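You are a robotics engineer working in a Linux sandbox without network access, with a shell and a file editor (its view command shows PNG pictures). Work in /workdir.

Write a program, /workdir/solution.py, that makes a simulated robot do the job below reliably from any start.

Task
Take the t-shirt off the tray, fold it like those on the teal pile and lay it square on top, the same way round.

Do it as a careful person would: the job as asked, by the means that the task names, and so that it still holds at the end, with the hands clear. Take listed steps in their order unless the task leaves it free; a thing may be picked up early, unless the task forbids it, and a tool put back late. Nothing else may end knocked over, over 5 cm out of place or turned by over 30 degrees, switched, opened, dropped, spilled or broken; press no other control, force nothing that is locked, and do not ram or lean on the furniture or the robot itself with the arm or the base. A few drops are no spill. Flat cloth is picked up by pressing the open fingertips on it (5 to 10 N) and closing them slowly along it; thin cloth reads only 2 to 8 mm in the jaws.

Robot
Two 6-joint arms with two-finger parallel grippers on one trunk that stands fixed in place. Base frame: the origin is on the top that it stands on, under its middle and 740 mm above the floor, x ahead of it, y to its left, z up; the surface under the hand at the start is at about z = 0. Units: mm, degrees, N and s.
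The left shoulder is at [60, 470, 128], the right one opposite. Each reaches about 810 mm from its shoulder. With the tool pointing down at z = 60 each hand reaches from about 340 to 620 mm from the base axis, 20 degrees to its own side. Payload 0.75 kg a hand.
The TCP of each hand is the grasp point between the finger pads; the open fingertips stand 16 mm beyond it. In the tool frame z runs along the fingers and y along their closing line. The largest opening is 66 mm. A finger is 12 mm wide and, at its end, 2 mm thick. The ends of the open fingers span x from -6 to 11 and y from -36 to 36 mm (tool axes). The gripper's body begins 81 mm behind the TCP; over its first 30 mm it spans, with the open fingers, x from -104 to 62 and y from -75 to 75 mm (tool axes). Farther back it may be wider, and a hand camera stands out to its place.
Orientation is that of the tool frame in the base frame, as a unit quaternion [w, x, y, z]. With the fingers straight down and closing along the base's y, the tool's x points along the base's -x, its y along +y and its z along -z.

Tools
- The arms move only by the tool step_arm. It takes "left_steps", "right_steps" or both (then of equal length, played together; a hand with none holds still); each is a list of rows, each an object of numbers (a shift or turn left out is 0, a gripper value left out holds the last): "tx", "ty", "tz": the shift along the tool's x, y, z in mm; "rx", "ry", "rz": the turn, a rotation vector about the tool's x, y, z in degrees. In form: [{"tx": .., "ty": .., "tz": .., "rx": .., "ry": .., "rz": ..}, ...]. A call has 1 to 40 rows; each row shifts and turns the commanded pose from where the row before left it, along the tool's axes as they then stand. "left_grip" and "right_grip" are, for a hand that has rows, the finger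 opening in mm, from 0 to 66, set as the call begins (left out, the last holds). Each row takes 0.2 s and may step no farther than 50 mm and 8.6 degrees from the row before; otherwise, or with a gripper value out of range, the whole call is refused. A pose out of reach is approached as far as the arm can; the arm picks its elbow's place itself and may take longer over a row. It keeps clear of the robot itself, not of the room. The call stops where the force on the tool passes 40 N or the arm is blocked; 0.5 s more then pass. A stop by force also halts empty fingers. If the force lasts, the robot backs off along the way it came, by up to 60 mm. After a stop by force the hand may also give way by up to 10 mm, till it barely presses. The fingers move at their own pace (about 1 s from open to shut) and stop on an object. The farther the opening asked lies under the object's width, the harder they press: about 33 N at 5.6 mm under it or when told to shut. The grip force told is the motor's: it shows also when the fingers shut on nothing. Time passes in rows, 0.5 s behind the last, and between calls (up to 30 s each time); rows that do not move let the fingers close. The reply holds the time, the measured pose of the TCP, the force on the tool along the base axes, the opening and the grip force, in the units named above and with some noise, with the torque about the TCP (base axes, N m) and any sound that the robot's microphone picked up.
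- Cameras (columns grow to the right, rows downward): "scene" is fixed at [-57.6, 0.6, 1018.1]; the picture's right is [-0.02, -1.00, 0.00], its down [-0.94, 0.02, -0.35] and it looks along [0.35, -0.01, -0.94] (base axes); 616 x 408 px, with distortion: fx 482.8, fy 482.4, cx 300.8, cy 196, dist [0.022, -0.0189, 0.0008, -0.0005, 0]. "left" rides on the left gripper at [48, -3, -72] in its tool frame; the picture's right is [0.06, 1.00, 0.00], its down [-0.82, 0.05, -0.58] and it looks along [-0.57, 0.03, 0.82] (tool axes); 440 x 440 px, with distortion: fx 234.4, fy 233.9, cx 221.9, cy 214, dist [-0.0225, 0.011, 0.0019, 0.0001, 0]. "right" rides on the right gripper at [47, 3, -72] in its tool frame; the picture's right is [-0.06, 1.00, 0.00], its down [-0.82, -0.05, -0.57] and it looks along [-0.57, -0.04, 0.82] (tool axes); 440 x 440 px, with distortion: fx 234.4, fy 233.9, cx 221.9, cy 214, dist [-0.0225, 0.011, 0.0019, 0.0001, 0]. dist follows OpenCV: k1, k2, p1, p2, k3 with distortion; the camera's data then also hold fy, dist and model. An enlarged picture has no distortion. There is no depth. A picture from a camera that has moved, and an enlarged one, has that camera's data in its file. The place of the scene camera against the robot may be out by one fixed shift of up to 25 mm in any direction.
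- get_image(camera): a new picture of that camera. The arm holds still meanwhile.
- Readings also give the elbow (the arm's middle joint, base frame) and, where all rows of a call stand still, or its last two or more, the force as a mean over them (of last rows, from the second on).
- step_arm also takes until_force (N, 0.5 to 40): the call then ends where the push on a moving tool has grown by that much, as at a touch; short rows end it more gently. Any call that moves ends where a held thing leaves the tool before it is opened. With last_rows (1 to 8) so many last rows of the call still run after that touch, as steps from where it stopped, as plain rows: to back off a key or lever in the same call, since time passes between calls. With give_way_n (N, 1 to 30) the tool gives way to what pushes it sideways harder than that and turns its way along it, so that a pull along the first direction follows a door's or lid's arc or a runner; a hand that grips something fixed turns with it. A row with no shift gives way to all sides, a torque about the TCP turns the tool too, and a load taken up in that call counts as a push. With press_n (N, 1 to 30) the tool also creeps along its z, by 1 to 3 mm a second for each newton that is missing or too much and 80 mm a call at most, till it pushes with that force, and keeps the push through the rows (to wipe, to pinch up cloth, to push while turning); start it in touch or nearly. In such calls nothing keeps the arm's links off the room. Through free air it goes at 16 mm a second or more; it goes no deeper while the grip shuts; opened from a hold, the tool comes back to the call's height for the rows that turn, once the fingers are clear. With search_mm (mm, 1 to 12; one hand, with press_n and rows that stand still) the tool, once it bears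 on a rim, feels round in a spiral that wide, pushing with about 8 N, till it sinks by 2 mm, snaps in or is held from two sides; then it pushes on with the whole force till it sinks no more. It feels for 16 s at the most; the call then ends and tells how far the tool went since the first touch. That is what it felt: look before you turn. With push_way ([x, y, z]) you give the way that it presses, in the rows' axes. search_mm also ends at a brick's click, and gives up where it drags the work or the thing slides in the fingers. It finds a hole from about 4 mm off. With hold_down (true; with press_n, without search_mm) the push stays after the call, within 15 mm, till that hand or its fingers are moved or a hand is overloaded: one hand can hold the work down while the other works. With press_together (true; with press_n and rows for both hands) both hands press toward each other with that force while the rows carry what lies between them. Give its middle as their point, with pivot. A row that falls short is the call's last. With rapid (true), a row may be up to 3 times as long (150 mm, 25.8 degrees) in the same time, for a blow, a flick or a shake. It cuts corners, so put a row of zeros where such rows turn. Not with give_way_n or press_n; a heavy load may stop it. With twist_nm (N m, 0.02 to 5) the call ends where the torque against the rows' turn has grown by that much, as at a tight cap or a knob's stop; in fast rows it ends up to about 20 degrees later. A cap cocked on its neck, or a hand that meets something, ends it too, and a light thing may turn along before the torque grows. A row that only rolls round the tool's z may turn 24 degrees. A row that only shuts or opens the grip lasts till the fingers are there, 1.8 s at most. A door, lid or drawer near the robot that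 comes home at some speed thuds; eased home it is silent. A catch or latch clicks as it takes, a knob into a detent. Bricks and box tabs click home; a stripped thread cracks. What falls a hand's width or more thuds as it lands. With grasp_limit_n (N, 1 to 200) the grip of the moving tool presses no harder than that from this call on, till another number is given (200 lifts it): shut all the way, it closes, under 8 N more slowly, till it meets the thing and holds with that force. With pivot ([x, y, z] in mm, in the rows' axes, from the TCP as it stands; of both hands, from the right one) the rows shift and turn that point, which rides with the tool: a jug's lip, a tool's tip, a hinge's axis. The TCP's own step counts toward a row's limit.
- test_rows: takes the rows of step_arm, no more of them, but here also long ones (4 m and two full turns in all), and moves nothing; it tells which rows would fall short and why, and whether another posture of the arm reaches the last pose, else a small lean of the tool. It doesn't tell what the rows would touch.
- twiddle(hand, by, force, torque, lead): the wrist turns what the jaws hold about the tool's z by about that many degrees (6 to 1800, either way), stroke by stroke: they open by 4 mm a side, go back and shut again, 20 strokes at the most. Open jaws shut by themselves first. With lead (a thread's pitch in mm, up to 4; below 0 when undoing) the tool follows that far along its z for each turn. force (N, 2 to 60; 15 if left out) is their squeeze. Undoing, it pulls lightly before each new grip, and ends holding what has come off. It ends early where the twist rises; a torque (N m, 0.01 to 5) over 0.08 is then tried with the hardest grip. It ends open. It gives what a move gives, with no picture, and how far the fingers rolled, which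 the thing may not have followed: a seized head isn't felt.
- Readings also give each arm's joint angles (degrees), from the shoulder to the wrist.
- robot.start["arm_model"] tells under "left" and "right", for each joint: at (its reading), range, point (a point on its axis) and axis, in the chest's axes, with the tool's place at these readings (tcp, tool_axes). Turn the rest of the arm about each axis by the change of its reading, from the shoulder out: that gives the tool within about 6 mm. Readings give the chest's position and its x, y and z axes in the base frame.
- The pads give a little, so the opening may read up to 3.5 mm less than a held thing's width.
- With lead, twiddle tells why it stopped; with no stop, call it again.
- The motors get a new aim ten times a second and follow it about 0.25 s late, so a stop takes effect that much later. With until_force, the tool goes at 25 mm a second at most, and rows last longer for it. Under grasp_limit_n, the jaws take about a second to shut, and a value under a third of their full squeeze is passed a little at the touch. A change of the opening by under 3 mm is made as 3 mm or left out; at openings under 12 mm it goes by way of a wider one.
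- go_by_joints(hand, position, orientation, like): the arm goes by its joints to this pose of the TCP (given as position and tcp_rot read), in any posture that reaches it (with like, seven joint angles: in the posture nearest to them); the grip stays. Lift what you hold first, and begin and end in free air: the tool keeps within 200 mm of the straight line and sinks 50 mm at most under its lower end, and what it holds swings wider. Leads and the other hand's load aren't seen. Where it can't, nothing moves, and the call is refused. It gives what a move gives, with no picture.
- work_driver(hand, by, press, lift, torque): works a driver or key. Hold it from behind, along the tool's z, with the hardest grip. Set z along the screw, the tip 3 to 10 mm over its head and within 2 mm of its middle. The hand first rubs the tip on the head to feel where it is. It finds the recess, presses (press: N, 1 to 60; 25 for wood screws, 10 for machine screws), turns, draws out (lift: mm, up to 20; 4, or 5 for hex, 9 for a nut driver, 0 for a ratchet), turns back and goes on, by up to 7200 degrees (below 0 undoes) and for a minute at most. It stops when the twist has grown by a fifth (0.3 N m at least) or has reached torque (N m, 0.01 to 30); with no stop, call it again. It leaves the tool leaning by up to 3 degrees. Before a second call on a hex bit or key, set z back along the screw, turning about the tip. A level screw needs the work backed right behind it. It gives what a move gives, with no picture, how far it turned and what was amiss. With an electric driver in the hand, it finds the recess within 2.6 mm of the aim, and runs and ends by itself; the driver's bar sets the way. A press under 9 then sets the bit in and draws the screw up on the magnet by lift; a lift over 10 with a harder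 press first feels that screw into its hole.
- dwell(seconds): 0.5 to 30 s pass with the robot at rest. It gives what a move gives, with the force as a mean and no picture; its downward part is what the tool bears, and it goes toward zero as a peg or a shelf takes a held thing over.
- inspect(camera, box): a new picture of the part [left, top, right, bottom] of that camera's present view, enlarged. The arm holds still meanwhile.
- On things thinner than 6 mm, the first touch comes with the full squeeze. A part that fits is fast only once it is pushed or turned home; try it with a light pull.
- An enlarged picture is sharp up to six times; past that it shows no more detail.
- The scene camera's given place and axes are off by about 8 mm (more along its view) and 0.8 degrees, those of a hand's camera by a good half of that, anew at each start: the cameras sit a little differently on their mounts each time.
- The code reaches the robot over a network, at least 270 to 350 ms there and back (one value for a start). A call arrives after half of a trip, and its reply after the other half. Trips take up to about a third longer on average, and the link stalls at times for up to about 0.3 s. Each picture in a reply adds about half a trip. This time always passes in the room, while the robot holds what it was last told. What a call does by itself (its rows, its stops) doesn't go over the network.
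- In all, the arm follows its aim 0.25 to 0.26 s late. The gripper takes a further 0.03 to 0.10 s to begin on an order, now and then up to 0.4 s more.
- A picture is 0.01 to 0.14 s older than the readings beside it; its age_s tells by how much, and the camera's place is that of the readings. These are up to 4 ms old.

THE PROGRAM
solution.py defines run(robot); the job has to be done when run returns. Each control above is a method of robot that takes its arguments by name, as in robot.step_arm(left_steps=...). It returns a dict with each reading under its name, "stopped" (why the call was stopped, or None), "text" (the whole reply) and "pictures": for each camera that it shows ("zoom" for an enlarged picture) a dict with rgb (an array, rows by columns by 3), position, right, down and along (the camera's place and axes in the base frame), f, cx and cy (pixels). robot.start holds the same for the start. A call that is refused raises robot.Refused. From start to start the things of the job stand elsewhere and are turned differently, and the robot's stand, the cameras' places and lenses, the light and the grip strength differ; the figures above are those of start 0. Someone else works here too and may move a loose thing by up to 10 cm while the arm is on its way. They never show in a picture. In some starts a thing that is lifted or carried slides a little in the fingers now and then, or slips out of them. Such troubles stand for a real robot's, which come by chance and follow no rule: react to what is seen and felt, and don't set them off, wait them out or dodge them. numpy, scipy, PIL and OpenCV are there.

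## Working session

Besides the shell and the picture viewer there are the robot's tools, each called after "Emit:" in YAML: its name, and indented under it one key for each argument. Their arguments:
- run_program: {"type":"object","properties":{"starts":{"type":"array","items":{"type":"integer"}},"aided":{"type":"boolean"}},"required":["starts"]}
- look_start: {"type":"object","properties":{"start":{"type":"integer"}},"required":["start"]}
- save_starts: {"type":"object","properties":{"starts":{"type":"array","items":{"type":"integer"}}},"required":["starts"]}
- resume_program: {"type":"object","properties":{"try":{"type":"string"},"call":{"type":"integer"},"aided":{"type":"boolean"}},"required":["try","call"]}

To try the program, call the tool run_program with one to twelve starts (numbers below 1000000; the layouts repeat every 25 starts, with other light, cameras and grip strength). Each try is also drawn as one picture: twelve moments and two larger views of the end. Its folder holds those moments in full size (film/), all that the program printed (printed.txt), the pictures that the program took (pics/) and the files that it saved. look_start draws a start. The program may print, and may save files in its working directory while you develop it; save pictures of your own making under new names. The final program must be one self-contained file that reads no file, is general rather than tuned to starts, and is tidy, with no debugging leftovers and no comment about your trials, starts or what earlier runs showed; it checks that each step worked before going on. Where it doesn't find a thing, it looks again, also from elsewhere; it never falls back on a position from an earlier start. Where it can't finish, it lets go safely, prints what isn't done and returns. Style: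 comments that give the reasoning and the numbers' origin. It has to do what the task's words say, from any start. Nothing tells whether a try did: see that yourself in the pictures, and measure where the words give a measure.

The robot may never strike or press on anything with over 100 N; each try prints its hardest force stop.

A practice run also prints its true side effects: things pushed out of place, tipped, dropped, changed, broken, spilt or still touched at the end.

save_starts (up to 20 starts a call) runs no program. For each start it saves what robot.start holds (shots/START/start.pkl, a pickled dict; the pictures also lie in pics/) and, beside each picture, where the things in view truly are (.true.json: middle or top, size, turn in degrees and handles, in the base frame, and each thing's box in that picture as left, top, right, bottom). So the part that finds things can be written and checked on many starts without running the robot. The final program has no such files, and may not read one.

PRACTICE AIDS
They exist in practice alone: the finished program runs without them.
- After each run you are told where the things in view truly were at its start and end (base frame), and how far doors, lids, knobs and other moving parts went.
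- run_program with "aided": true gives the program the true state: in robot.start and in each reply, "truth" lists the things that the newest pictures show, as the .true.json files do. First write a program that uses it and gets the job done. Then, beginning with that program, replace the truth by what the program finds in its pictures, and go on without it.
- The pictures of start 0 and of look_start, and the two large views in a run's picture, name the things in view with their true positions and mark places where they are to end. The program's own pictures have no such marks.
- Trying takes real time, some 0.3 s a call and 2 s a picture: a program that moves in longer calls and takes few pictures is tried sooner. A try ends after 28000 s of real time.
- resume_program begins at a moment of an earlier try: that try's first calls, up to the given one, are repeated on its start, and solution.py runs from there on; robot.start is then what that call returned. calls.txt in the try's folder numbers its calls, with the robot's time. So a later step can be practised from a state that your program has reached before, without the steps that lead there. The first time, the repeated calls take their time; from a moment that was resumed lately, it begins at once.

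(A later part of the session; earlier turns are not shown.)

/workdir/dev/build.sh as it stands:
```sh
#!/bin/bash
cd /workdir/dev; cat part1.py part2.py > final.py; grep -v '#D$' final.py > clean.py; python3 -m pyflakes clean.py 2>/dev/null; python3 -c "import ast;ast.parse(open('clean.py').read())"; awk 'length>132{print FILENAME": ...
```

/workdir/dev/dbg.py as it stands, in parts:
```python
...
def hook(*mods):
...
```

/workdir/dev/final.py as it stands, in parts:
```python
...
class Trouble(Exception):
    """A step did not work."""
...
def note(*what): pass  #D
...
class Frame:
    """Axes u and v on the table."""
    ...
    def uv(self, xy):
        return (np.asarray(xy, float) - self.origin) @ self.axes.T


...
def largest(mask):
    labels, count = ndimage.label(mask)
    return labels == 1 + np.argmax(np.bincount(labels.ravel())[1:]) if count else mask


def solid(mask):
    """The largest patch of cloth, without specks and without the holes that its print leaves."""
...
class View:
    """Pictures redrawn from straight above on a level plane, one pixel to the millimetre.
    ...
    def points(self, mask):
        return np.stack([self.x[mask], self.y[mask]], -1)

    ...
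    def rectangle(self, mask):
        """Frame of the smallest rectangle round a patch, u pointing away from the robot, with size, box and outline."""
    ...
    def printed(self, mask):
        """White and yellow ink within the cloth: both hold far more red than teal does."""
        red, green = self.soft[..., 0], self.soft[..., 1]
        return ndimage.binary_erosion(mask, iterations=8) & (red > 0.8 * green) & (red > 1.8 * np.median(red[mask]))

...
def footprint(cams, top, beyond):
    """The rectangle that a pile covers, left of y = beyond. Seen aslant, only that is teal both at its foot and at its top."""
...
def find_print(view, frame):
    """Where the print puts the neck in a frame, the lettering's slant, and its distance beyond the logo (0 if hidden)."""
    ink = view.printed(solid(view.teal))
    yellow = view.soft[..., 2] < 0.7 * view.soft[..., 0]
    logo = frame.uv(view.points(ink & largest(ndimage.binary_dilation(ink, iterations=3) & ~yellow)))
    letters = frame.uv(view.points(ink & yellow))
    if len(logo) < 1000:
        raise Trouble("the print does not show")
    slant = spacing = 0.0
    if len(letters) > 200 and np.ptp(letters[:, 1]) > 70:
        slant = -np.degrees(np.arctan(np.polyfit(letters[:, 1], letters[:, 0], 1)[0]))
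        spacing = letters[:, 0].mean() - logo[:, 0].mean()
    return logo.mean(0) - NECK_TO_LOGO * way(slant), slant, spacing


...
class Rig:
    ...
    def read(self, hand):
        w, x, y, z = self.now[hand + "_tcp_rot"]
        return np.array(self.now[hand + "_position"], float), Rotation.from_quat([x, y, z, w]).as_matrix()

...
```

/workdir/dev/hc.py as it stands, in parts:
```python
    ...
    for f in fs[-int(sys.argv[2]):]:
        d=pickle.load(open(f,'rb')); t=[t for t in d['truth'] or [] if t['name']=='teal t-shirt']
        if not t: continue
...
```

View /workdir/v.png

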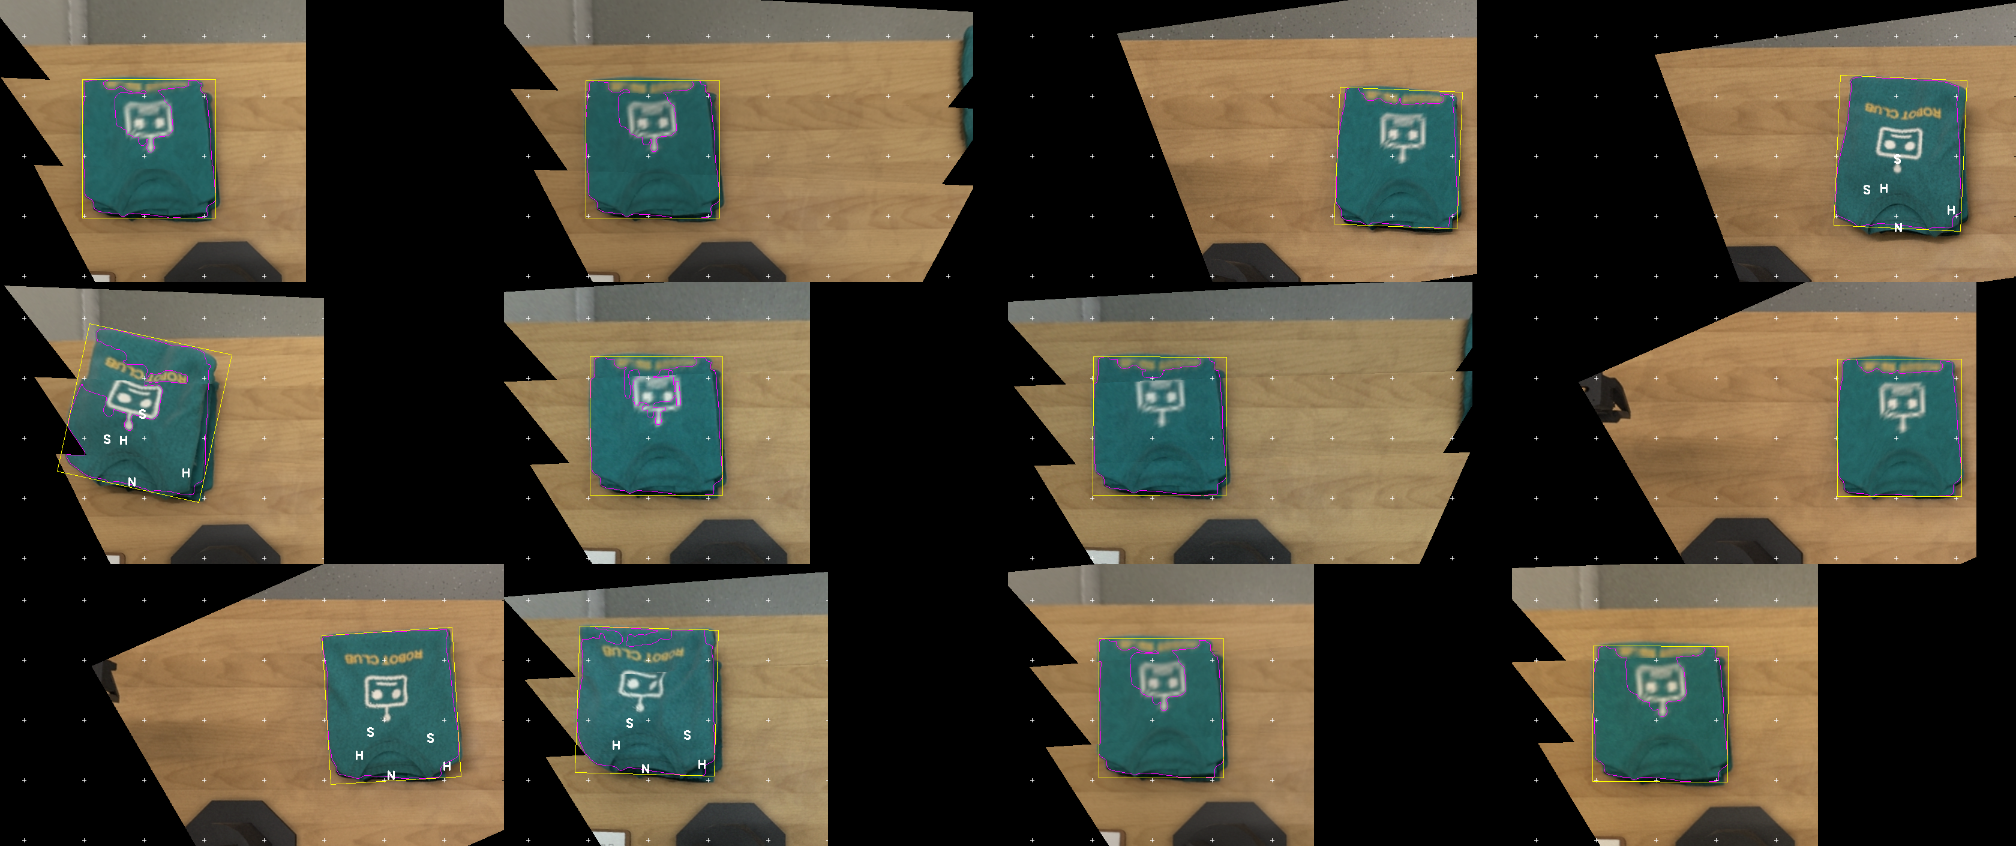

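```bash
cd /workdir/dev; cat > t11.py <<'EOF'
import sys,glob,pickle,re; sys.path.insert(0,'/workdir/dev')
from final import *
def load(f):
    d=pickle.load(open(f,'rb')); v=View.__new__(View); rgb=d['rgb'].astype(np.float32)
    v.x0,v.y0=d['x0'],d['y0']; H,W=rgb.shape[:2]
    v.x,v.y=np.meshgrid(v.x0-np.arange(H),v.y0-np.arange(W),indexing='ij'); v.rgb=rgb; v.seen=rgb.max(2)>0
    v.soft=cv2.GaussianBlur(rgb,(0,0),1.2)+.01; r,g,b=np.moveaxis(v.soft,2,0); v.teal=(g>1.25*r)&(b>1.15*r)&v.seen
    return v
if __name__=='__main__':
  for run in sorted(glob.glob('/workdir/runs/03[2-6]_start*')):
    for f in sorted(glob.glob(run+'/dbg/*footprint.pkl')):
        n=f.split('/')[-1][:3]
        if not glob.glob(f'{run}/dbg/{int(n)+1:03d}_packet.pkl'): continue
        v=load(f); m=solid(v.teal); fr=v.rectangle(m); ink=v.printed(m)
        try: r=find_print(v,fr)
        except Trouble as e: r=e
        print(f[14:],fr.origin.round(),fr.size.round(),ink.sum(),fr.uv(v.points(ink)).mean(0).round() if ink.sum() else None,r)
EOF
python3 t11.py; grep -h footprint /workdir/runs/036*/log.txt | cut -c1-100
```

```text
032_start125/dbg/135_footprint.pkl [318. 180.] [241. 215.] 3228 [59.  9.] (array([-86.71184778,   1.19713613]), 0.0, 0.0)
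032_start126/dbg/134_footprint.pkl [304. 198.] [237. 214.] 4283 [64. -0.] (array([-89.80636839,   3.05247489]), np.float64(-1.7579094710902652), np.float64(57.92092843900631))
032_start126/dbg/258_footprint.pkl [304. 193.] [236. 214.] 4283 [64.  0.] (array([-89.97659834,   3.96865767]), np.float64(-2.017300381521873), np.float64(57.9857178267135))
032_start127/dbg/143_footprint.pkl [319. 196.] [244. 211.] 3225 [60.  7.] (array([-84.71651226,  -1.30500973]), 0.0, 0.0)
032_start128/dbg/130_footprint.pkl [312. 196.] [242. 212.] 2948 [71. -2.] the print does not show
032_start128/dbg/249_footprint.pkl [317. 191.] [240. 211.] 2963 [70. -5.] the print does not show
032_start129/dbg/124_footprint.pkl [319. 206.] [240. 210.] 3746 [68. -1.] (array([-87.5202921 ,  -2.36989724]), np.float64(0.02438066621094381), np.float64(58.079789437581276))
032_start130/dbg/132_footprint.pkl [312. 201.] [236. 212.] 4452 [64. -1.] (array([-90.95109474,  -0.5502035 ]), np.float64(-0.6263009675209876), np.float64(58.203182615457024))
032_start131/dbg/128_footprint.pkl [312. 188.] [241. 211.] 4172 [67. -0.] (array([-87.34072993,  -1.30912724]), np.float64(-0.26807749105185635), np.float64(58.107751147200474))
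032_start131/dbg/304_footprint.pkl [313. 166.] [241. 209.] 4171 [66. -4.] (array([-88.10113607,  -0.85382002]), np.float64(-1.6939547604536018), np.float64(58.13766991113393))
032_start132/dbg/146_footprint.pkl [312. 199.] [237. 215.] 4089 [66.  2.] (array([-89.23782035,   1.42635745]), np.float64(-0.3771048946092568), np.float64(57.68949036523121))
032_start133/dbg/137_footprint.pkl [312. 195.] [240. 208.] 4209 [66. -2.] (array([-87.2426684 ,  -1.39333887]), np.float64(-0.9352250814961567), np.float64(58.02803281550008))
032_start134/dbg/134_footprint.pkl [302. 207.] [238. 210.] 4334 [66.  0.] (array([-87.8747563 ,  -1.78463387]), np.float64(0.15238572269461104), np.float64(58.12345364603832))
032_start135/dbg/168_footprint.pkl [320. 186.] [240. 212.] 4289 [67.  2.] (array([-87.4423844 ,  -0.99207325]), np.float64(0.43334109853030267), np.float64(57.98403694638487))
033_start128/dbg/088_footprint.pkl [313. 199.] [241. 211.] 3027 [70. -5.] the print does not show
035_start137/dbg/152_footprint.pkl [310. 199.] [237. 210.] 3577 [66. -3.] (array([-90.87912607,   0.65204647]), np.float64(-1.795017003689471), np.float64(57.71427707930367))
035_start139/dbg/163_footprint.pkl [308. 180.] [237. 207.] 3203 [44. -5.] (array([-88.9314705 ,  -4.69419294]), 0.0, 0.0)
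035_start140/dbg/152_footprint.pkl [318. 175.] [234. 208.] 4863 [62. -2.] (array([-91.40537209,  -2.17960935]), np.float64(-0.4650749068334016), np.float64(58.118999421131))
035_start141/dbg/146_footprint.pkl [310. 184.] [238. 208.] 3692 [67. -1.] (array([-87.63164095,   1.45433173]), np.float64(-1.6402579298014663), np.float64(57.617375471675494))
035_start142/dbg/198_footprint.pkl [316. 221.] [237. 210.] 4551 [64. -2.] (array([-90.08550952,  -0.26773871]), np.float64(-1.0329280411655217), np.float64(58.370707819587885))
035_start143/dbg/149_footprint.pkl [332. 191.] [241. 213.] 4317 [67.  1.] (array([-86.88413762,  -4.47717781]), np.float64(1.6795196741851028), np.float64(57.64702589091266))
035_start144/dbg/148_footprint.pkl [315. 205.] [238. 212.] 4196 [66.  1.] (array([-89.21674257,  -0.87632188]), np.float64(0.131570666748166), np.float64(58.28066459667857))
035_start145/dbg/192_footprint.pkl [315. 187.] [245. 209.] 3208 [60.  5.] (array([-84.92101946,  -2.97723915]), 0.0, 0.0)
035_start146/dbg/149_footprint.pkl [312. 173.] [241. 211.] 3063 [47.  0.] (array([-86.05427121,   0.16357715]), 0.0, 0.0)
035_start147/dbg/196_footprint.pkl [323. 176.] [235. 209.] 4423 [60. -5.] (array([-96.44138007,  -1.18984395]), np.float64(-1.3536310999069123), np.float64(57.661452373281925))
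036_start148/dbg/150_footprint.pkl [296. 188.] [238. 209.] 4275 [64. -2.] (array([-89.15590189,   1.51732232]), np.float64(-2.0433183631814917), np.float64(57.903828853303736))
036_start149/dbg/166_footprint.pkl [318. 194.] [235. 209.] 4634 [63. -2.] (array([-90.92529893,  -0.66237056]), np.float64(-0.8261462277836615), np.float64(58.31851558770668))
036_start151/dbg/168_footprint.pkl [305. 177.] [238. 208.] 2910 [45. -3.] (array([-88.36013746,  -2.71718213]), 0.0, 0.0)
036_start152/dbg/145_footprint.pkl [328. 186.] [241. 212.] 4080 [67. -2.] (array([-88.63847483,  -0.61064021]), np.float64(-0.9367500150572232), np.float64(58.06835694434559))
036_start153/dbg/158_footprint.pkl [315. 188.] [241. 212.] 4011 [67.  0.] (array([-87.47938915,   0.51642229]), np.float64(-0.9227617014282029), np.float64(58.26839535262999))
036_start155/dbg/147_footprint.pkl [316. 185.] [237. 207.] 3588 [55.  3.] (array([-89.37940351,  -4.08191714]), 0.0, 0.0)
036_start156/dbg/148_footprint.pkl [323. 199.] [240. 210.] 3689 [68. -3.] (array([-88.72390962,  -0.3798565 ]), np.float64(-1.5377326423995528), np.float64(58.03989992216816))
036_start157/dbg/163_footprint.pkl [319. 191.] [236. 208.] 4266 [64. -4.] (array([-90.85770712,  -0.14931697]), np.float64(-1.6684127395316086), np.float64(57.94340940517013))
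036_start158/dbg/154_footprint.pkl [312. 170.] [242. 211.] 3787 [69.  1.] (array([-85.14764203,   2.0621761 ]), np.float64(-1.5752277222561193), np.float64(57.68223404827179))
[34 62s 51r] footprint [312.5 592. ] 0.0 [231. 222.]
[143 352s 1677r] footprint [311.5 592.5] 0.0 [229. 223.]
[150 375s 1694r] footprint [296.9 189.8] -2.5 [228.2 204.9]
[170 428s 2055r] footprint [305.3 192.6] -2.5 [250.5 211.3]
[183 464s 2140r] footprint [341.8 599.6] -12.4 [251.7 242.1]
[34 59s 48r] footprint [320.5 586.5] 0.0 [231. 221.]
[159 401s 1874r] footprint [319.9 587.4] -0.3 [231.1 221.8]
[166 423s 1894r] footprint [317.5 194.5] 0.0 [229. 207.]
[182 460s 2119r] footprint [323.9 188.1] 3.5 [248.6 216.8]
[196 497s 2202r] footprint [331.9 602.3] -1.7 [243.8 231.6]
[34 58s 49r] footprint [320. 585.] 0.0 [232. 208.]
[34 61s 47r] footprint [310.4 592.9] -0.3 [226.2 224.7]
[161 405s 1779r] footprint [310.8 593.4] -0.3 [225.3 223.7]
[168 428s 1797r] footprint [305.7 178.6] -0.8 [228.7 205.1]
[188 484s 2157r] footprint [313.6 176.9] 1.5 [249.9 201.7]
[34 60s 48r] footprint [316.5 589.5] 0.0 [229. 215.]
[138 340s 1628r] footprint [316.5 589.5] 0.0 [227. 215.]
[145 363s 1644r] footprint [326.8 185.6] 3.0 [232.9 210.9]
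[165 415s 2027r] footprint [326.8 185. ] 7.4 [258.1 212.5]
[180 454s 2110r] footprint [314.3 600.5] 2.9 [252.3 221.5]
[34 60s 50r] footprint [315.4 589.9] -0.4 [232.  218.8]
[137 337s 1534r] footprint [315.4 590.3] -0.4 [231.9 219.8]
[151 374s 1559r] footprint [315. 230.] 0.0 [232. 212.]
[158 391s 1569r] footprint [315.8 190.8] 2.1 [232.2 206.8]
[174 433s 1827r] footprint [320.7 184. ] 6.5 [255.5 221.8]
[187 468s 1960r] footprint [325.2 603.2] 1.5 [255.4 225.8]
[34 59s 47r] footprint [318.3 588.2] -0.7 [227.3 218.5]
[34 59s 48r] footprint [323.  579.5] 0.0 [230. 211.]
[140 342s 1600r] footprint [322.2 578.5] -1.1 [228.4 212.2]
[147 365s 1614r] footprint [317.  184.5] 0.0 [230. 207.]
[163 403s 1862r] footprint [329.3 172.1] 2.4 [258.2 227.8]
[178 441s 1989r] footprint [341.5 578.6] -2.8 [256.7 223.5]
[34 59s 49r] footprint [322.5 587.5] 0.0 [237. 215.]
[141 338s 1571r] footprint [322.5 587. ] 0.0 [237. 216.]
[148 360s 1586r] footprint [323.7 200. ] 1.8 [237.3 209.8]
[164 398s 1868r] footprint [332.6 194.3] 1.8 [254.7 226. ]
[177 433s 1996r] footprint [331.9 588.2] -2.6 [254.5 217.2]
[34 60s 49r] footprint [316.  592.3] -1.5 [228.6 221.1]
[142 338s 1526r] footprint [316. 594.] 0.0 [230. 220.]
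[156 375s 1552r] footprint [316.8 224.2] -0.8 [227.  217.3]
[163 393s 1561r] footprint [316.5 191. ] 0.0 [229. 206.]
[184 447s 1924r] footprint [314.4 187.7] 3.8 [255.8 225.4]
[200 487s 2025r] footprint [335.8 604.8] -3.9 [252.9 235.5]
[34 59s 46r] footprint [322.  590.5] -1.0 [230.7 224. ]
[147 361s 1771r] footprint [322.1 590.5] -1.0 [230.5 224.1]
[154 384s 1787r] footprint [314.7 171.1] -0.8 [230.7 210.2]
[174 439s 2162r] footprint [324.  159.5] 0.0 [250. 217.]
[187 474s 2257r] footprint [349.6 593.9] -7.6 [255.9 228.9]
[34 62s 51r] footprint [315.5 586.5] 0.0 [233. 215.]
```

```bash
cd /workdir/dev; cat > t12.py <<'EOF'
from t11 import *
for run in sorted(glob.glob('/workdir/runs/03[2-6]_start*')):
    for f in sorted(glob.glob(run+'/dbg/*footprint.pkl')+glob.glob(run+'/dbg/*placed.pkl')):
        n=f.split('/')[-1][:3]
        if 'foot' in f and not glob.glob(f'{run}/dbg/{int(n)+1:03d}_packet.pkl'): continue
        v=load(f); m=solid(v.teal); fr=v.rectangle(m); ink=v.printed(m)
        t=v.soft[...,2]/v.soft[...,1]; t0=np.median(t[m]); br=v.soft[...,2]/v.soft[...,0]
        h=np.histogram(t[ink]/t0,np.arange(.3,1.25,.05))[0]
        print(f[14:].replace('/dbg','').replace('start','')[:18],round(t0,2),' '.join(f'{x//10:3d}' for x in h),'|',(br[ink]<.7).sum(),(t[ink]<.75*t0).sum(),ink.sum())
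EOF
python3 t12.py
```

```text
032_125/135_footpr 0.97   0   0   0   0   0   0  17  16  14  15   4   0  68 186   0   0   0   0 | 362 480 3228
032_125/147_placed 0.97   0   0   0   0   0   2  21  27  35  32  17   2  19 199   0   0   0   0 | 644 870 3595
032_126/134_footpr 1.0   0   0   0   0   0   0  20  44  48  30  15   0 103 166   0   0   0   0 | 750 1126 4283
032_126/147_placed 1.0   0   0   0   0   0   9  26  41  40  33  17   0  51 184   0   0   0   0 | 832 1175 4049
032_126/258_footpr 1.0   0   0   0   0   0   0  19  44  48  32  13   0  97 172   0   0   0   0 | 758 1120 4283
032_126/271_placed 1.0   0   0   0   0   0   6  26  44  44  35  17   0  36 190   0   0   0   0 | 871 1222 4017
032_127/143_footpr 1.0   0   0   0   0   0   0  16  17  13  14   4   0  97 159   0   0   0   0 | 317 471 3225
032_127/155_placed 1.0   0   0   0   0   0  14  34  45  41  31  11   0  59 154   0   0   0   0 | 929 1363 3932
032_128/130_footpr 1.07   0   0   0   0   0   0  17  46  50  17   0   0 151  12   0   0   0   0 | 145 1145 2948
032_128/142_placed 1.07   0   0   0   0   0   9  30  49  44  19   0   0 159  15   0   0   0   0 | 378 1346 3289
032_128/249_footpr 1.07   0   0   0   0   0   0  17  46  48  20   0   0 153   9   0   0   0   0 | 153 1129 2963
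032_128/261_placed 1.07   0   0   0   0   0   9  28  45  45  19   0   0 154  22   0   0   0   0 | 348 1286 3258
032_129/124_footpr 0.97   0   0   0   0   0   0  19  44  47  29   4   0 117 110   0   0   0   0 | 726 1122 3746
032_129/136_placed 0.97   0   0   0   0   0  10  27  41  43  32   6   0  56 164   0   0   0   0 | 863 1236 3842
032_130/132_footpr 0.97   0   0   0   0   0   0  24  49  46  34  13   0 123 152   0   0   0   0 | 959 1214 4452
032_130/144_placed 0.97   0   0   0   0   0  17  34  46  40  31  14   0  36 210   0   0   0   0 | 1166 1393 4323
032_131/128_footpr 0.99   0   0   0   0   0   0  21  47  44  30  11   0  97 164   0   0   0   0 | 787 1136 4172
032_131/141_placed 0.99   0   0   0   0   0  16  34  49  39  30  12   0  38 181   0   0   0   0 | 1038 1390 4020
032_131/304_footpr 0.99   0   0   0   0   0   0  21  47  44  31  11   0  92 169   0   0   0   0 | 779 1130 4171
032_131/316_placed 0.99   0   0   0   0   0   5  18  31  37  34  15   0  79 151   0   0   0   0 | 629 935 3744
032_132/146_footpr 0.96   0   0   0   0   0   0  19  47  47  32  10   0  56 194   0   0   0   0 | 830 1151 4089
032_132/159_placed 0.96   0   0   0   0   0  12  27  42  45  33   8   0  26 200   0   0   0   0 | 954 1279 3968
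032_133/137_footpr 1.02   0   0   0   0   0   0  18  44  42  32  13   0 130 139   0   0   0   0 | 680 1056 4209
032_133/150_placed 1.02   0   0   0   0   0   7  23  39  44  34  18   0  96 139   0   0   0   0 | 754 1155 4044
032_134/134_footpr 0.98   0   0   0   0   0   0  20  47  45  31  12   0  35 240   0   0   0   0 | 846 1133 4334
032_134/147_placed 0.98   0   0   0   0   0   8  27  42  46  34  14   0  21 212   0   0   0   0 | 964 1250 4072
032_135/168_footpr 1.02   0   0   0   0   0   0  24  46  45  31  12   0 153 113   0   0   0   0 | 753 1172 4289
032_135/181_placed 1.02   0   0   0   0   0  16  36  48  37  29  14   0 125 101   0   0   0   0 | 1011 1392 4093
033_128/088_footpr 1.07   0   0   0   0   0   0  15  47  51  19   0   0 156  13   0   0   0   0 | 137 1141 3027
033_128/100_placed 1.07   0   0   0   0   0  10  30  50  45  17   0   0 161  16   0   0   0   0 | 369 1357 3304
035_137/152_footpr 1.06   0   0   0   0   0   0  21  51  47  28   1   0 155  51   0   0   0   0 | 352 1209 3577
035_137/168_placed 1.06   0   0   0   0   0  13  29  47  38  24   0   0 154  44   0   0   0   0 | 550 1297 3529
035_139/163_footpr 0.94   0   0   0   0   0   0   0   0   0   0   0   0  38 282   0   0   0   0 | 0 0 3203
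035_139/180_placed 0.94   0   0   0   0   0   9  25  37  40  35  27   3  13 260   0   0   0   0 | 1154 1121 4529
035_140/152_footpr 1.0   0   0   0   0   0   0  14  48  51  36  22   1 120 191   0   0   0   0 | 895 1143 4863
035_140/169_placed 1.0   0   0   0   0   0   6  22  38  43  38  25   3  75 197   0   0   0   0 | 920 1101 4496
035_141/146_footpr 1.02   0   0   0   0   0   0  19  43  44  27   6   0 121 107   0   0   0   0 | 509 1060 3692
035_141/163_placed 1.02   0   0   0   0   0   8  29  40  38  29   8   0 108 101   0   0   0   0 | 662 1164 3645
035_142/198_footpr 0.94   0   0   0   0   0   0  19  43  49  33  20   0  39 247   0   0   0   0 | 1003 1130 4551
035_142/211_placed 0.94   0   0   0   0   0  12  29  43  41  32  19   0  12 231   0   0   0   0 | 1150 1268 4235
035_143/149_footpr 1.03   0   0   0   0   0   0  19  47  49  33  11   0 144 127   0   0   0   0 | 666 1154 4317
035_143/165_placed 1.03   0   0   0   0   0   7  29  44  41  31  14   0 145  86   0   0   0   0 | 799 1233 4018
035_144/148_footpr 0.98   0   0   0   0   0   0  20  46  47  34  10   0  79 180   0   0   0   0 | 784 1144 4196
035_144/164_placed 0.98   0   0   0   0   0   7  18  39  45  35  16   0  68 167   0   0   0   0 | 759 1100 3978
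035_145/192_footpr 0.99   0   0   0   0   0   0  17  16  13  13   6   0 101 152   0   0   0   0 | 341 470 3208
035_145/209_placed 0.99   0   0   0   0   0   3  21  33  39  32  14   0  77 152   0   0   0   0 | 675 984 3766
035_146/149_footpr 0.98   0   0   0   0   0   0   0   0   0   0   0   0  56 249   0   0   0   0 | 0 0 3063
035_146/162_placed 0.98   0   0   0   0   0  13  29  42  39  32  25   2  41 229   0   0   0   0 | 1106 1250 4566
035_147/196_footpr 1.01   0   0   0   0   0   0  18  51  52  41  14   0  61 203   0   0   0   0 | 679 1219 4423
036_148/150_footpr 1.01   0   0   0   0   0   0  19  45  43  29  16   0 109 164   0   0   0   0 | 742 1078 4275
036_148/170_placed 1.0   0   0   0   0   0   9  25  40  38  32  19   0  82 163   0   0   0   0 | 819 1135 4129
036_149/166_footpr 0.99   0   0   0   0   0   0  17  47  49  35  21   0 101 190   0   0   0   0 | 854 1140 4634
036_149/182_placed 0.99   0   0   0   0   0   8  24  42  49  33  23   0  52 202   0   0   0   0 | 981 1245 4373
036_151/168_footpr 0.94   0   0   0   0   0   0   0   0   0   0   0   0  20 270   0   0   0   0 | 0 0 2910
036_151/188_placed 0.94   0   0   0   0   0   5  26  43  48  33  22   1   7 246   0   0   0   0 | 1115 1232 4344
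036_152/145_footpr 1.03   0   0   0   0   0   0  16  46  51  35   8   0 104 144   0   0   0   0 | 523 1146 4080
036_152/165_placed 1.03   0   0   0   0   0   3  25  40  49  34   9   0  77 147   0   0   0   0 | 601 1187 3876
036_153/158_footpr 1.02   0   0   0   0   0   0  19  44  45  30   9   0 156  94   0   0   0   0 | 594 1101 4011
036_153/174_placed 1.02   0   0   0   0   0  10  30  43  43  31  12   0 116 100   0   0   0   0 | 804 1275 3890
036_155/147_footpr 0.99   0   0   0   0   0   0  16  16  13  14   9   0  73 214   0   0   0   0 | 370 468 3588
036_155/163_placed 0.99   0   0   0   0   0  12  29  45  46  36  18   0  41 210   0   0   0   0 | 1054 1328 4390
036_156/148_footpr 1.04   0   0   0   0   0   0  22  46  47  30   3   0 163  54   0   0   0   0 | 434 1167 3689
036_156/164_placed 1.04   0   0   0   0   0  10  30  42  42  25   2   0 142  56   0   0   0   0 | 606 1264 3530
036_157/163_footpr 0.99   0   0   0   0   0   0  19  48  45  33  13   0  77 187   0   0   0   0 | 805 1145 4266
036_157/184_placed 0.98   0   0   0   0   0   9  30  48  39  30  15   0  52 178   0   0   0   0 | 968 1274 4040
036_158/154_footpr 1.07   0   0   0   0   0   0  20  41  44  27   6   0 191  47   0   0   0   0 | 351 1064 3787
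036_158/174_placed 1.07   0   0   0   0   0  13  30  43  40  32   9   0 161  54   0   0   0   0 | 623 1272 3844
```

```bash
cd /workdir/dev; python3 - <<'EOF'
s=open('part1.py').read()
old=s[s.index("    ink = view.printed(solid(view.teal))"):s.index("    slant = spacing = 0.0")]
new='''    cloth = solid(view.teal)
    ink = view.printed(cloth)
    # White and teal hold as much blue as green, yellow a third less; the teal shows the camera's colour cast.
    blue = view.soft[..., 2] / view.soft[..., 1]
    yellow = blue < 0.87 * np.median(blue[cloth])
    logo = frame.uv(view.points(ink & ~yellow & largest(ndimage.binary_dilation(ink & ~yellow, iterations=7))))
    letters = frame.uv(view.points(ink & yellow))
    if len(logo) < 700:
        raise Trouble("the print does not show")
    note("print", len(logo), len(letters))  #D
'''
open('part1.py','w').write(s.replace(old,new))
EOF
cp final.py final_old.py; ./build.sh; cat > t13.py <<'EOF'
from t11 import *
import final,final_old
L=[None]; final.note=lambda *a:L.__setitem__(0,a[1:])
for run in sorted(glob.glob('/workdir/runs/03[2-6]_start*')):
    for f in sorted(glob.glob(run+'/dbg/*footprint.pkl')+glob.glob(run+'/dbg/*placed.pkl')+glob.glob(run+'/dbg/*held.pkl')):
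        n=f.split('/')[-1][:3]
        if 'foot' in f and not glob.glob(f'{run}/dbg/{int(n)+1:03d}_packet.pkl'): continue
        v=load(f); fr=Frame([0,0],0); out=[]
        for mod in (final,final_old):
            try: r=mod.find_print(v,fr); out.append(np.r_[r[0],r[1],r[2]].round())
            except mod.Trouble as e: out.append(np.full(4,np.nan))
        t=[t for t in pickle.load(open(f,'rb'))['truth'] or [] if t['name']=='teal t-shirt']
        tn=(out[0][:2]-t[0]['neck'][:2]).round() if t and 'placed' in f else ''
        if 'foot' in f and L[0][0]>1800: continue
        print(f[14:].replace('/dbg','').replace('start','')[:18],L[0],out[0][2:],out[0]-out[1],tn)
EOF
python3 t13.py
```

```text
1314 clean.py
032_125/147_placed (2208, 1387) [ 8. 52.] [ 1. -1.  1. -2.] [11. 11.]
032_126/147_placed (2362, 1687) [-4. 55.] [0. 1. 0. 0.] [-7.  6.]
032_126/271_placed (2271, 1746) [-4. 56.] [0. 0. 0. 0.] [-11.   4.]
032_127/155_placed (2143, 1789) [-1. 56.] [0. 0. 0. 0.] [8. 6.]
032_128/130_footpr (1632, 1316) [ 1. 58.] [nan nan nan nan] 
032_128/142_placed (1747, 1542) [-2. 56.] [0. 2. 0. 0.] [12.  1.]
032_128/249_footpr (1630, 1333) [ 1. 58.] [nan nan nan nan] 
032_128/261_placed (1774, 1484) [-2. 56.] [1. 1. 0. 1.] [6. 7.]
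032_129/136_placed (2208, 1634) [ 6. 57.] [0. 0. 0. 0.] [1. 0.]
032_130/144_placed (2466, 1857) [-9. 57.] [ 0. -1.  0.  0.] [7. 4.]
032_131/141_placed (2206, 1814) [-0. 55.] [0. 0. 0. 0.] [-9. 10.]
032_131/316_placed (2306, 1438) [ 1. 56.] [0. 0. 0. 0.] [-1.  5.]
032_132/159_placed (2270, 1698) [-7. 56.] [ 0. -1.  1.  1.] [10.  0.]
032_133/150_placed (2358, 1686) [-0. 56.] [0. 0. 0. 0.] [ 3. -1.]
032_134/147_placed (2335, 1737) [-8. 57.] [0. 0. 0. 1.] [-3.  9.]
032_135/181_placed (2266, 1827) [-2. 56.] [0. 0. 0. 0.] [10.  9.]
033_128/088_footpr (1696, 1331) [ 0. 58.] [nan nan nan nan] 
033_128/096_held.p (1735, 852) [ 6. 57.] [ 0. -2.  0.  0.] 
033_128/100_placed (1777, 1527) [ 4. 59.] [ 0.  0. -1.  0.] [7. 1.]
035_137/160_held.p (1908, 1165) [-3. 54.] [0. 0. 1. 0.] 
035_137/164_held.p (1967, 871) [ 4. 55.] [ 0. -1.  0. -2.] 
035_137/168_placed (1986, 1543) [ 2. 59.] [0. 0. 0. 0.] [-3.  6.]
035_139/172_held.p (2872, 902) [-2. 54.] [ 0. -1.  0. -1.] 
035_139/176_held.p (2880, 1067) [ 2. 56.] [0. 0. 1. 0.] 
035_139/180_placed (2739, 1789) [ 1. 57.] [0. 0. 0. 0.] [-4.  7.]
035_140/161_held.p (2785, 932) [ 2. 50.] [ 0. -1.  1. -1.] 
035_140/165_held.p (2726, 1100) [ 5. 53.] [ 0. -2.  0.  0.] 
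035_140/169_placed (2726, 1769) [ 5. 56.] [0. 0. 0. 0.] [4. 9.]
035_141/155_held.p (2090, 1386) [-4. 52.] [ 0. -2.  1.  0.] 
035_141/159_held.p (2085, 1296) [ 0. 53.] [0. 0. 0. 0.] 
035_141/163_placed (2104, 1541) [ 0. 56.] [ 0.  1. -1.  0.] [-1.  8.]
035_142/207_held.p (2568, 909) [ 1. 53.] [ 0. -1.  1. -2.] 
035_142/211_placed (2444, 1791) [ 3. 57.] [ 0. -1.  1.  0.] [3. 2.]
035_143/157_held.p (2388, 1060) [ 3. 51.] [ 0.  0.  0. -1.] 
035_143/161_held.p (2396, 1336) [ 6. 53.] [0. 0. 0. 0.] 
035_143/165_placed (2324, 1694) [ 9. 56.] [ 0.  0.  0. -1.] [ 0. 11.]
035_144/156_held.p (2462, 1410) [ 2. 56.] [ 0. -1.  1.  0.] 
035_144/160_held.p (2343, 1570) [ 6. 56.] [ 0.  0.  0. -1.] 
035_144/164_placed (2356, 1622) [10. 56.] [ 0.  0.  0. -1.] [-16.   4.]
035_145/201_held.p (2361, 1296) [ 3. 53.] [ 0.  0.  0. -1.] 
035_145/205_held.p (2384, 1199) [ 6. 53.] [ 0.  1.  0. -1.] 
035_145/209_placed (2306, 1460) [ 4. 54.] [ 0.  0. -1. -1.] [-1. 19.]
035_146/158_held.p (2718, 1614) [ 3. 54.] [ 0. -1.  0.  0.] 
035_146/162_placed (2709, 1856) [ 2. 56.] [0. 0. 0. 0.] [-14.  16.]
035_147/205_held.p (2464, 10) [0. 0.] [0. 0. 0. 0.] 
036_148/162_held.p (2295, 770) [11. 50.] [ 0. -1.  0. -2.] 
036_148/166_held.p (2512, 690) [ 4. 44.] [ 0. -2.  1. -1.] 
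036_148/170_placed (2463, 1666) [-4. 55.] [ 0. -1.  0.  0.] [3. 5.]
036_149/178_held.p (2519, 1080) [ 4. 50.] [ 0. -1.  0. -1.] 
036_149/182_placed (2545, 1828) [ 3. 58.] [ 0. -1.  0.  0.] [4. 1.]
036_151/180_held.p (2450, 1185) [ 6. 52.] [ 0. -2.  1.  0.] 
036_151/184_held.p (2586, 1267) [ 3. 51.] [ 0. -2.  0. -1.] 
036_151/188_placed (2539, 1805) [ 3. 57.] [0. 0. 0. 0.] [-4.  0.]
036_152/157_held.p (2251, 1459) [10. 55.] [-1.  2. -1. -2.] 
036_152/161_held.p (2255, 1218) [ 4. 54.] [ 0.  2. -1. -2.] 
036_152/165_placed (2247, 1629) [ 7. 58.] [-1.  1.  0. -1.] [1. 4.]
036_153/170_held.p (2081, 1427) [ 5. 53.] [ 0.  0.  0. -1.] 
036_153/174_placed (2175, 1715) [ 4. 57.] [0. 0. 0. 0.] [0. 2.]
036_155/159_held.p (2450, 1151) [ 2. 49.] [ 0.  0.  0. -1.] 
036_155/163_placed (2514, 1876) [ 5. 56.] [0. 0. 0. 0.] [ 9. -3.]
036_156/160_held.p (1949, 592) [ 0. 47.] [ 0. -1.  0.  0.] 
036_156/164_placed (1985, 1545) [ 5. 57.] [0. 0. 0. 0.] [ 1. 11.]
036_157/176_held.p (2370, 1452) [ 3. 56.] [ 0. -1.  0. -1.] 
036_157/180_held.p (2352, 1527) [ 2. 56.] [ 0. -1.  1. -1.] 
036_157/184_placed (2307, 1733) [ 3. 58.] [0. 0. 0. 0.] [-7.  3.]
036_158/166_held.p (2069, 719) [ 6. 49.] [0. 0. 0. 1.] 
036_158/170_held.p (2138, 936) [ 3. 47.] [ 0. -2.  0. -1.] 
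036_158/174_placed (2155, 1689) [-0. 55.] [ 0.  0.  0. -1.] [15.  9.]
```

```bash
cd /workdir/dev; time python3 t10.py 21; grep -v '^\[[0-9 sr]*\]    ' /tmp/mock_start21/log.txt | cut -c1-200 | tail -22
```

```text
sleeves
shaken
hem
sleeves
hem
sleeves
sleeves
flatten <final.Frame object at 0x7fc4d2d39be0>
the shirt is not square on the pile (out by 18 mm, turned by -1 degrees)
done 223
[221 167s 18r] excess 127 63.95395252354686
[226 171s 18r] corner right [472.9  39.5] [475.9  14. ]
[227 171s 18r] strip [[-70.0, 115.0], [-86.0, 102.0], [-106.0, 94.0], [-119.0, 82.0], [-117.0, 58.0]] [185.1 188.1 200.1 201.1 175.1]
[235 178s 19r] packet [413.4 -50.9] -2.8 [248.4 207.9] fill 0.87
[243 182s 23r] footprint [309.1 585.9] 0.7 [219.1 202.1]
[249 187s 23r] footprint [309.7 187.7] 1.1 [223.8 204.7]
[249 187s 23r] print 1307 1104
[249 187s 23r] pile print (array([-94. ,  -2.8]), np.float64(-0.7764630739986649), np.float64(57.06804278612403))
[249 187s 23r] print 1307 1104
[257 193s 23r] print 1543 1353
[257 193s 23r] held [-33.7  -5.6] 2.0
[261 196s 24r] print 1543 1353
[261 196s 24r] held [-33.7  -5.6] 0.5
[265 199s 24r] print 1543 1353
[265 199s 24r] held [-33.7  -5.6] -0.9
[269 202s 24r] print 1543 1353
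[269 202s 24r] footprint [294.2 171.7] 2.8 [244.4 204. ]
[269 202s 24r] judge neck [-144.7   -2.6] slant -0.7 spacing 53.6 [-19.3 -17.9  17.9  10.7]
[270 202s 25r] clear 0 0
[277 208s 25r] clear 35223 0
[290 217s 29r] footprint [302.4 579.1] 0.5 [205.7 183. ]
[296 222s 29r] tray [ 264.  -169.5] 0.0 [330. 259.]
real	0m29.683s
user	0m30.737s
sys	0m0.829s
```

```bash
cd /workdir; cp dev/final.py dev/final_037.py; cat > solution.py <<'EOF'
import os,sys,traceback; sys.path.insert(0,'/workdir/dev')
import final_037 as final,dbg
dbg.hook(final)
Job=final.Job
judge,call=Job.judge,Job.call
def judged(j):
    try: judge(j)
    finally:
        dbg.note('TS',[t for t in j.truth or [] if t['name']=='teal t-shirt'],[(t['centre'],t['yaw']) for t in j.truth or [] if 'folded' in t['name']]); dbg.note('CK placed',j.n)
    dbg.note('GOOD')
def limited(j,name,**k):
    if j.now['clock']>1150: raise RuntimeError('late')
    return call(j,name,**k)
Job.judge,Job.call=judged,limited
def run(robot):
    try: final.run(robot)
    except Exception: dbg.note(traceback.format_exc()[-700:])
    dbg.note('END')
EOF
cat dev/lg.sh dev/res.py
```

```text
#!/bin/bash
# short logs: lg.sh run pattern
for d in $(ls -d /workdir/runs/$1_* | sort -V); do echo "== $(basename $d)"; grep -v '^\[[0-9]* [0-9]*s [0-9]*r\]    ' $d/log.txt | grep -E "$2" | sed -E 's/ [0-9]+r\]/]/; s/np.float64//g; s/array//g; s/\.0([],])/\1/g; s/([0-9]\.[0-9])[0-9]+/\1/g; s/  +/ /g' | cut -c1-${3:-170}; done
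"""true outline of the placed shirt in the frame of the true pile top, from the TS lines of the logs"""
import sys,glob,re,ast,numpy as np
np.set_printoptions(precision=0,suppress=True,linewidth=200)
for run in sorted(glob.glob(f'/workdir/runs/{sys.argv[1]}_*'),key=lambda r:int(r.split('start')[1])):
    for l in open(run+'/log.txt'):
        if '] TS ' in l:
            a,b=l.split('] TS ')[1].split('}] ')
            t=ast.literal_eval(a+'}]')[0]; p=max(ast.literal_eval(b),key=lambda q:q[0][2]); c=np.array(p[0][:2]); ang=np.radians(p[1]-90)
            R=np.array([[np.cos(ang),np.sin(ang)],[-np.sin(ang),np.cos(ang)]]); f=lambda q:(np.array(q)[...,:2]-c)@R.T
            k=f(t['corners']); e=k[0]-k[3] if abs((k[0]-k[3])[0])>abs((k[0]-k[1])[0]) else k[0]-k[1]
            us,vs=np.sort(k[:,0]),np.sort(k[:,1])
            print(run.split('/')[-1],'u',us,'v',vs,'turn %.1f'%((np.degrees(np.arctan2(e[1],e[0]))+90)%180-90),'neck',f(t['neck']),'own',f(t['own_corners']).round().tolist(),'top',t['top_z'])
```

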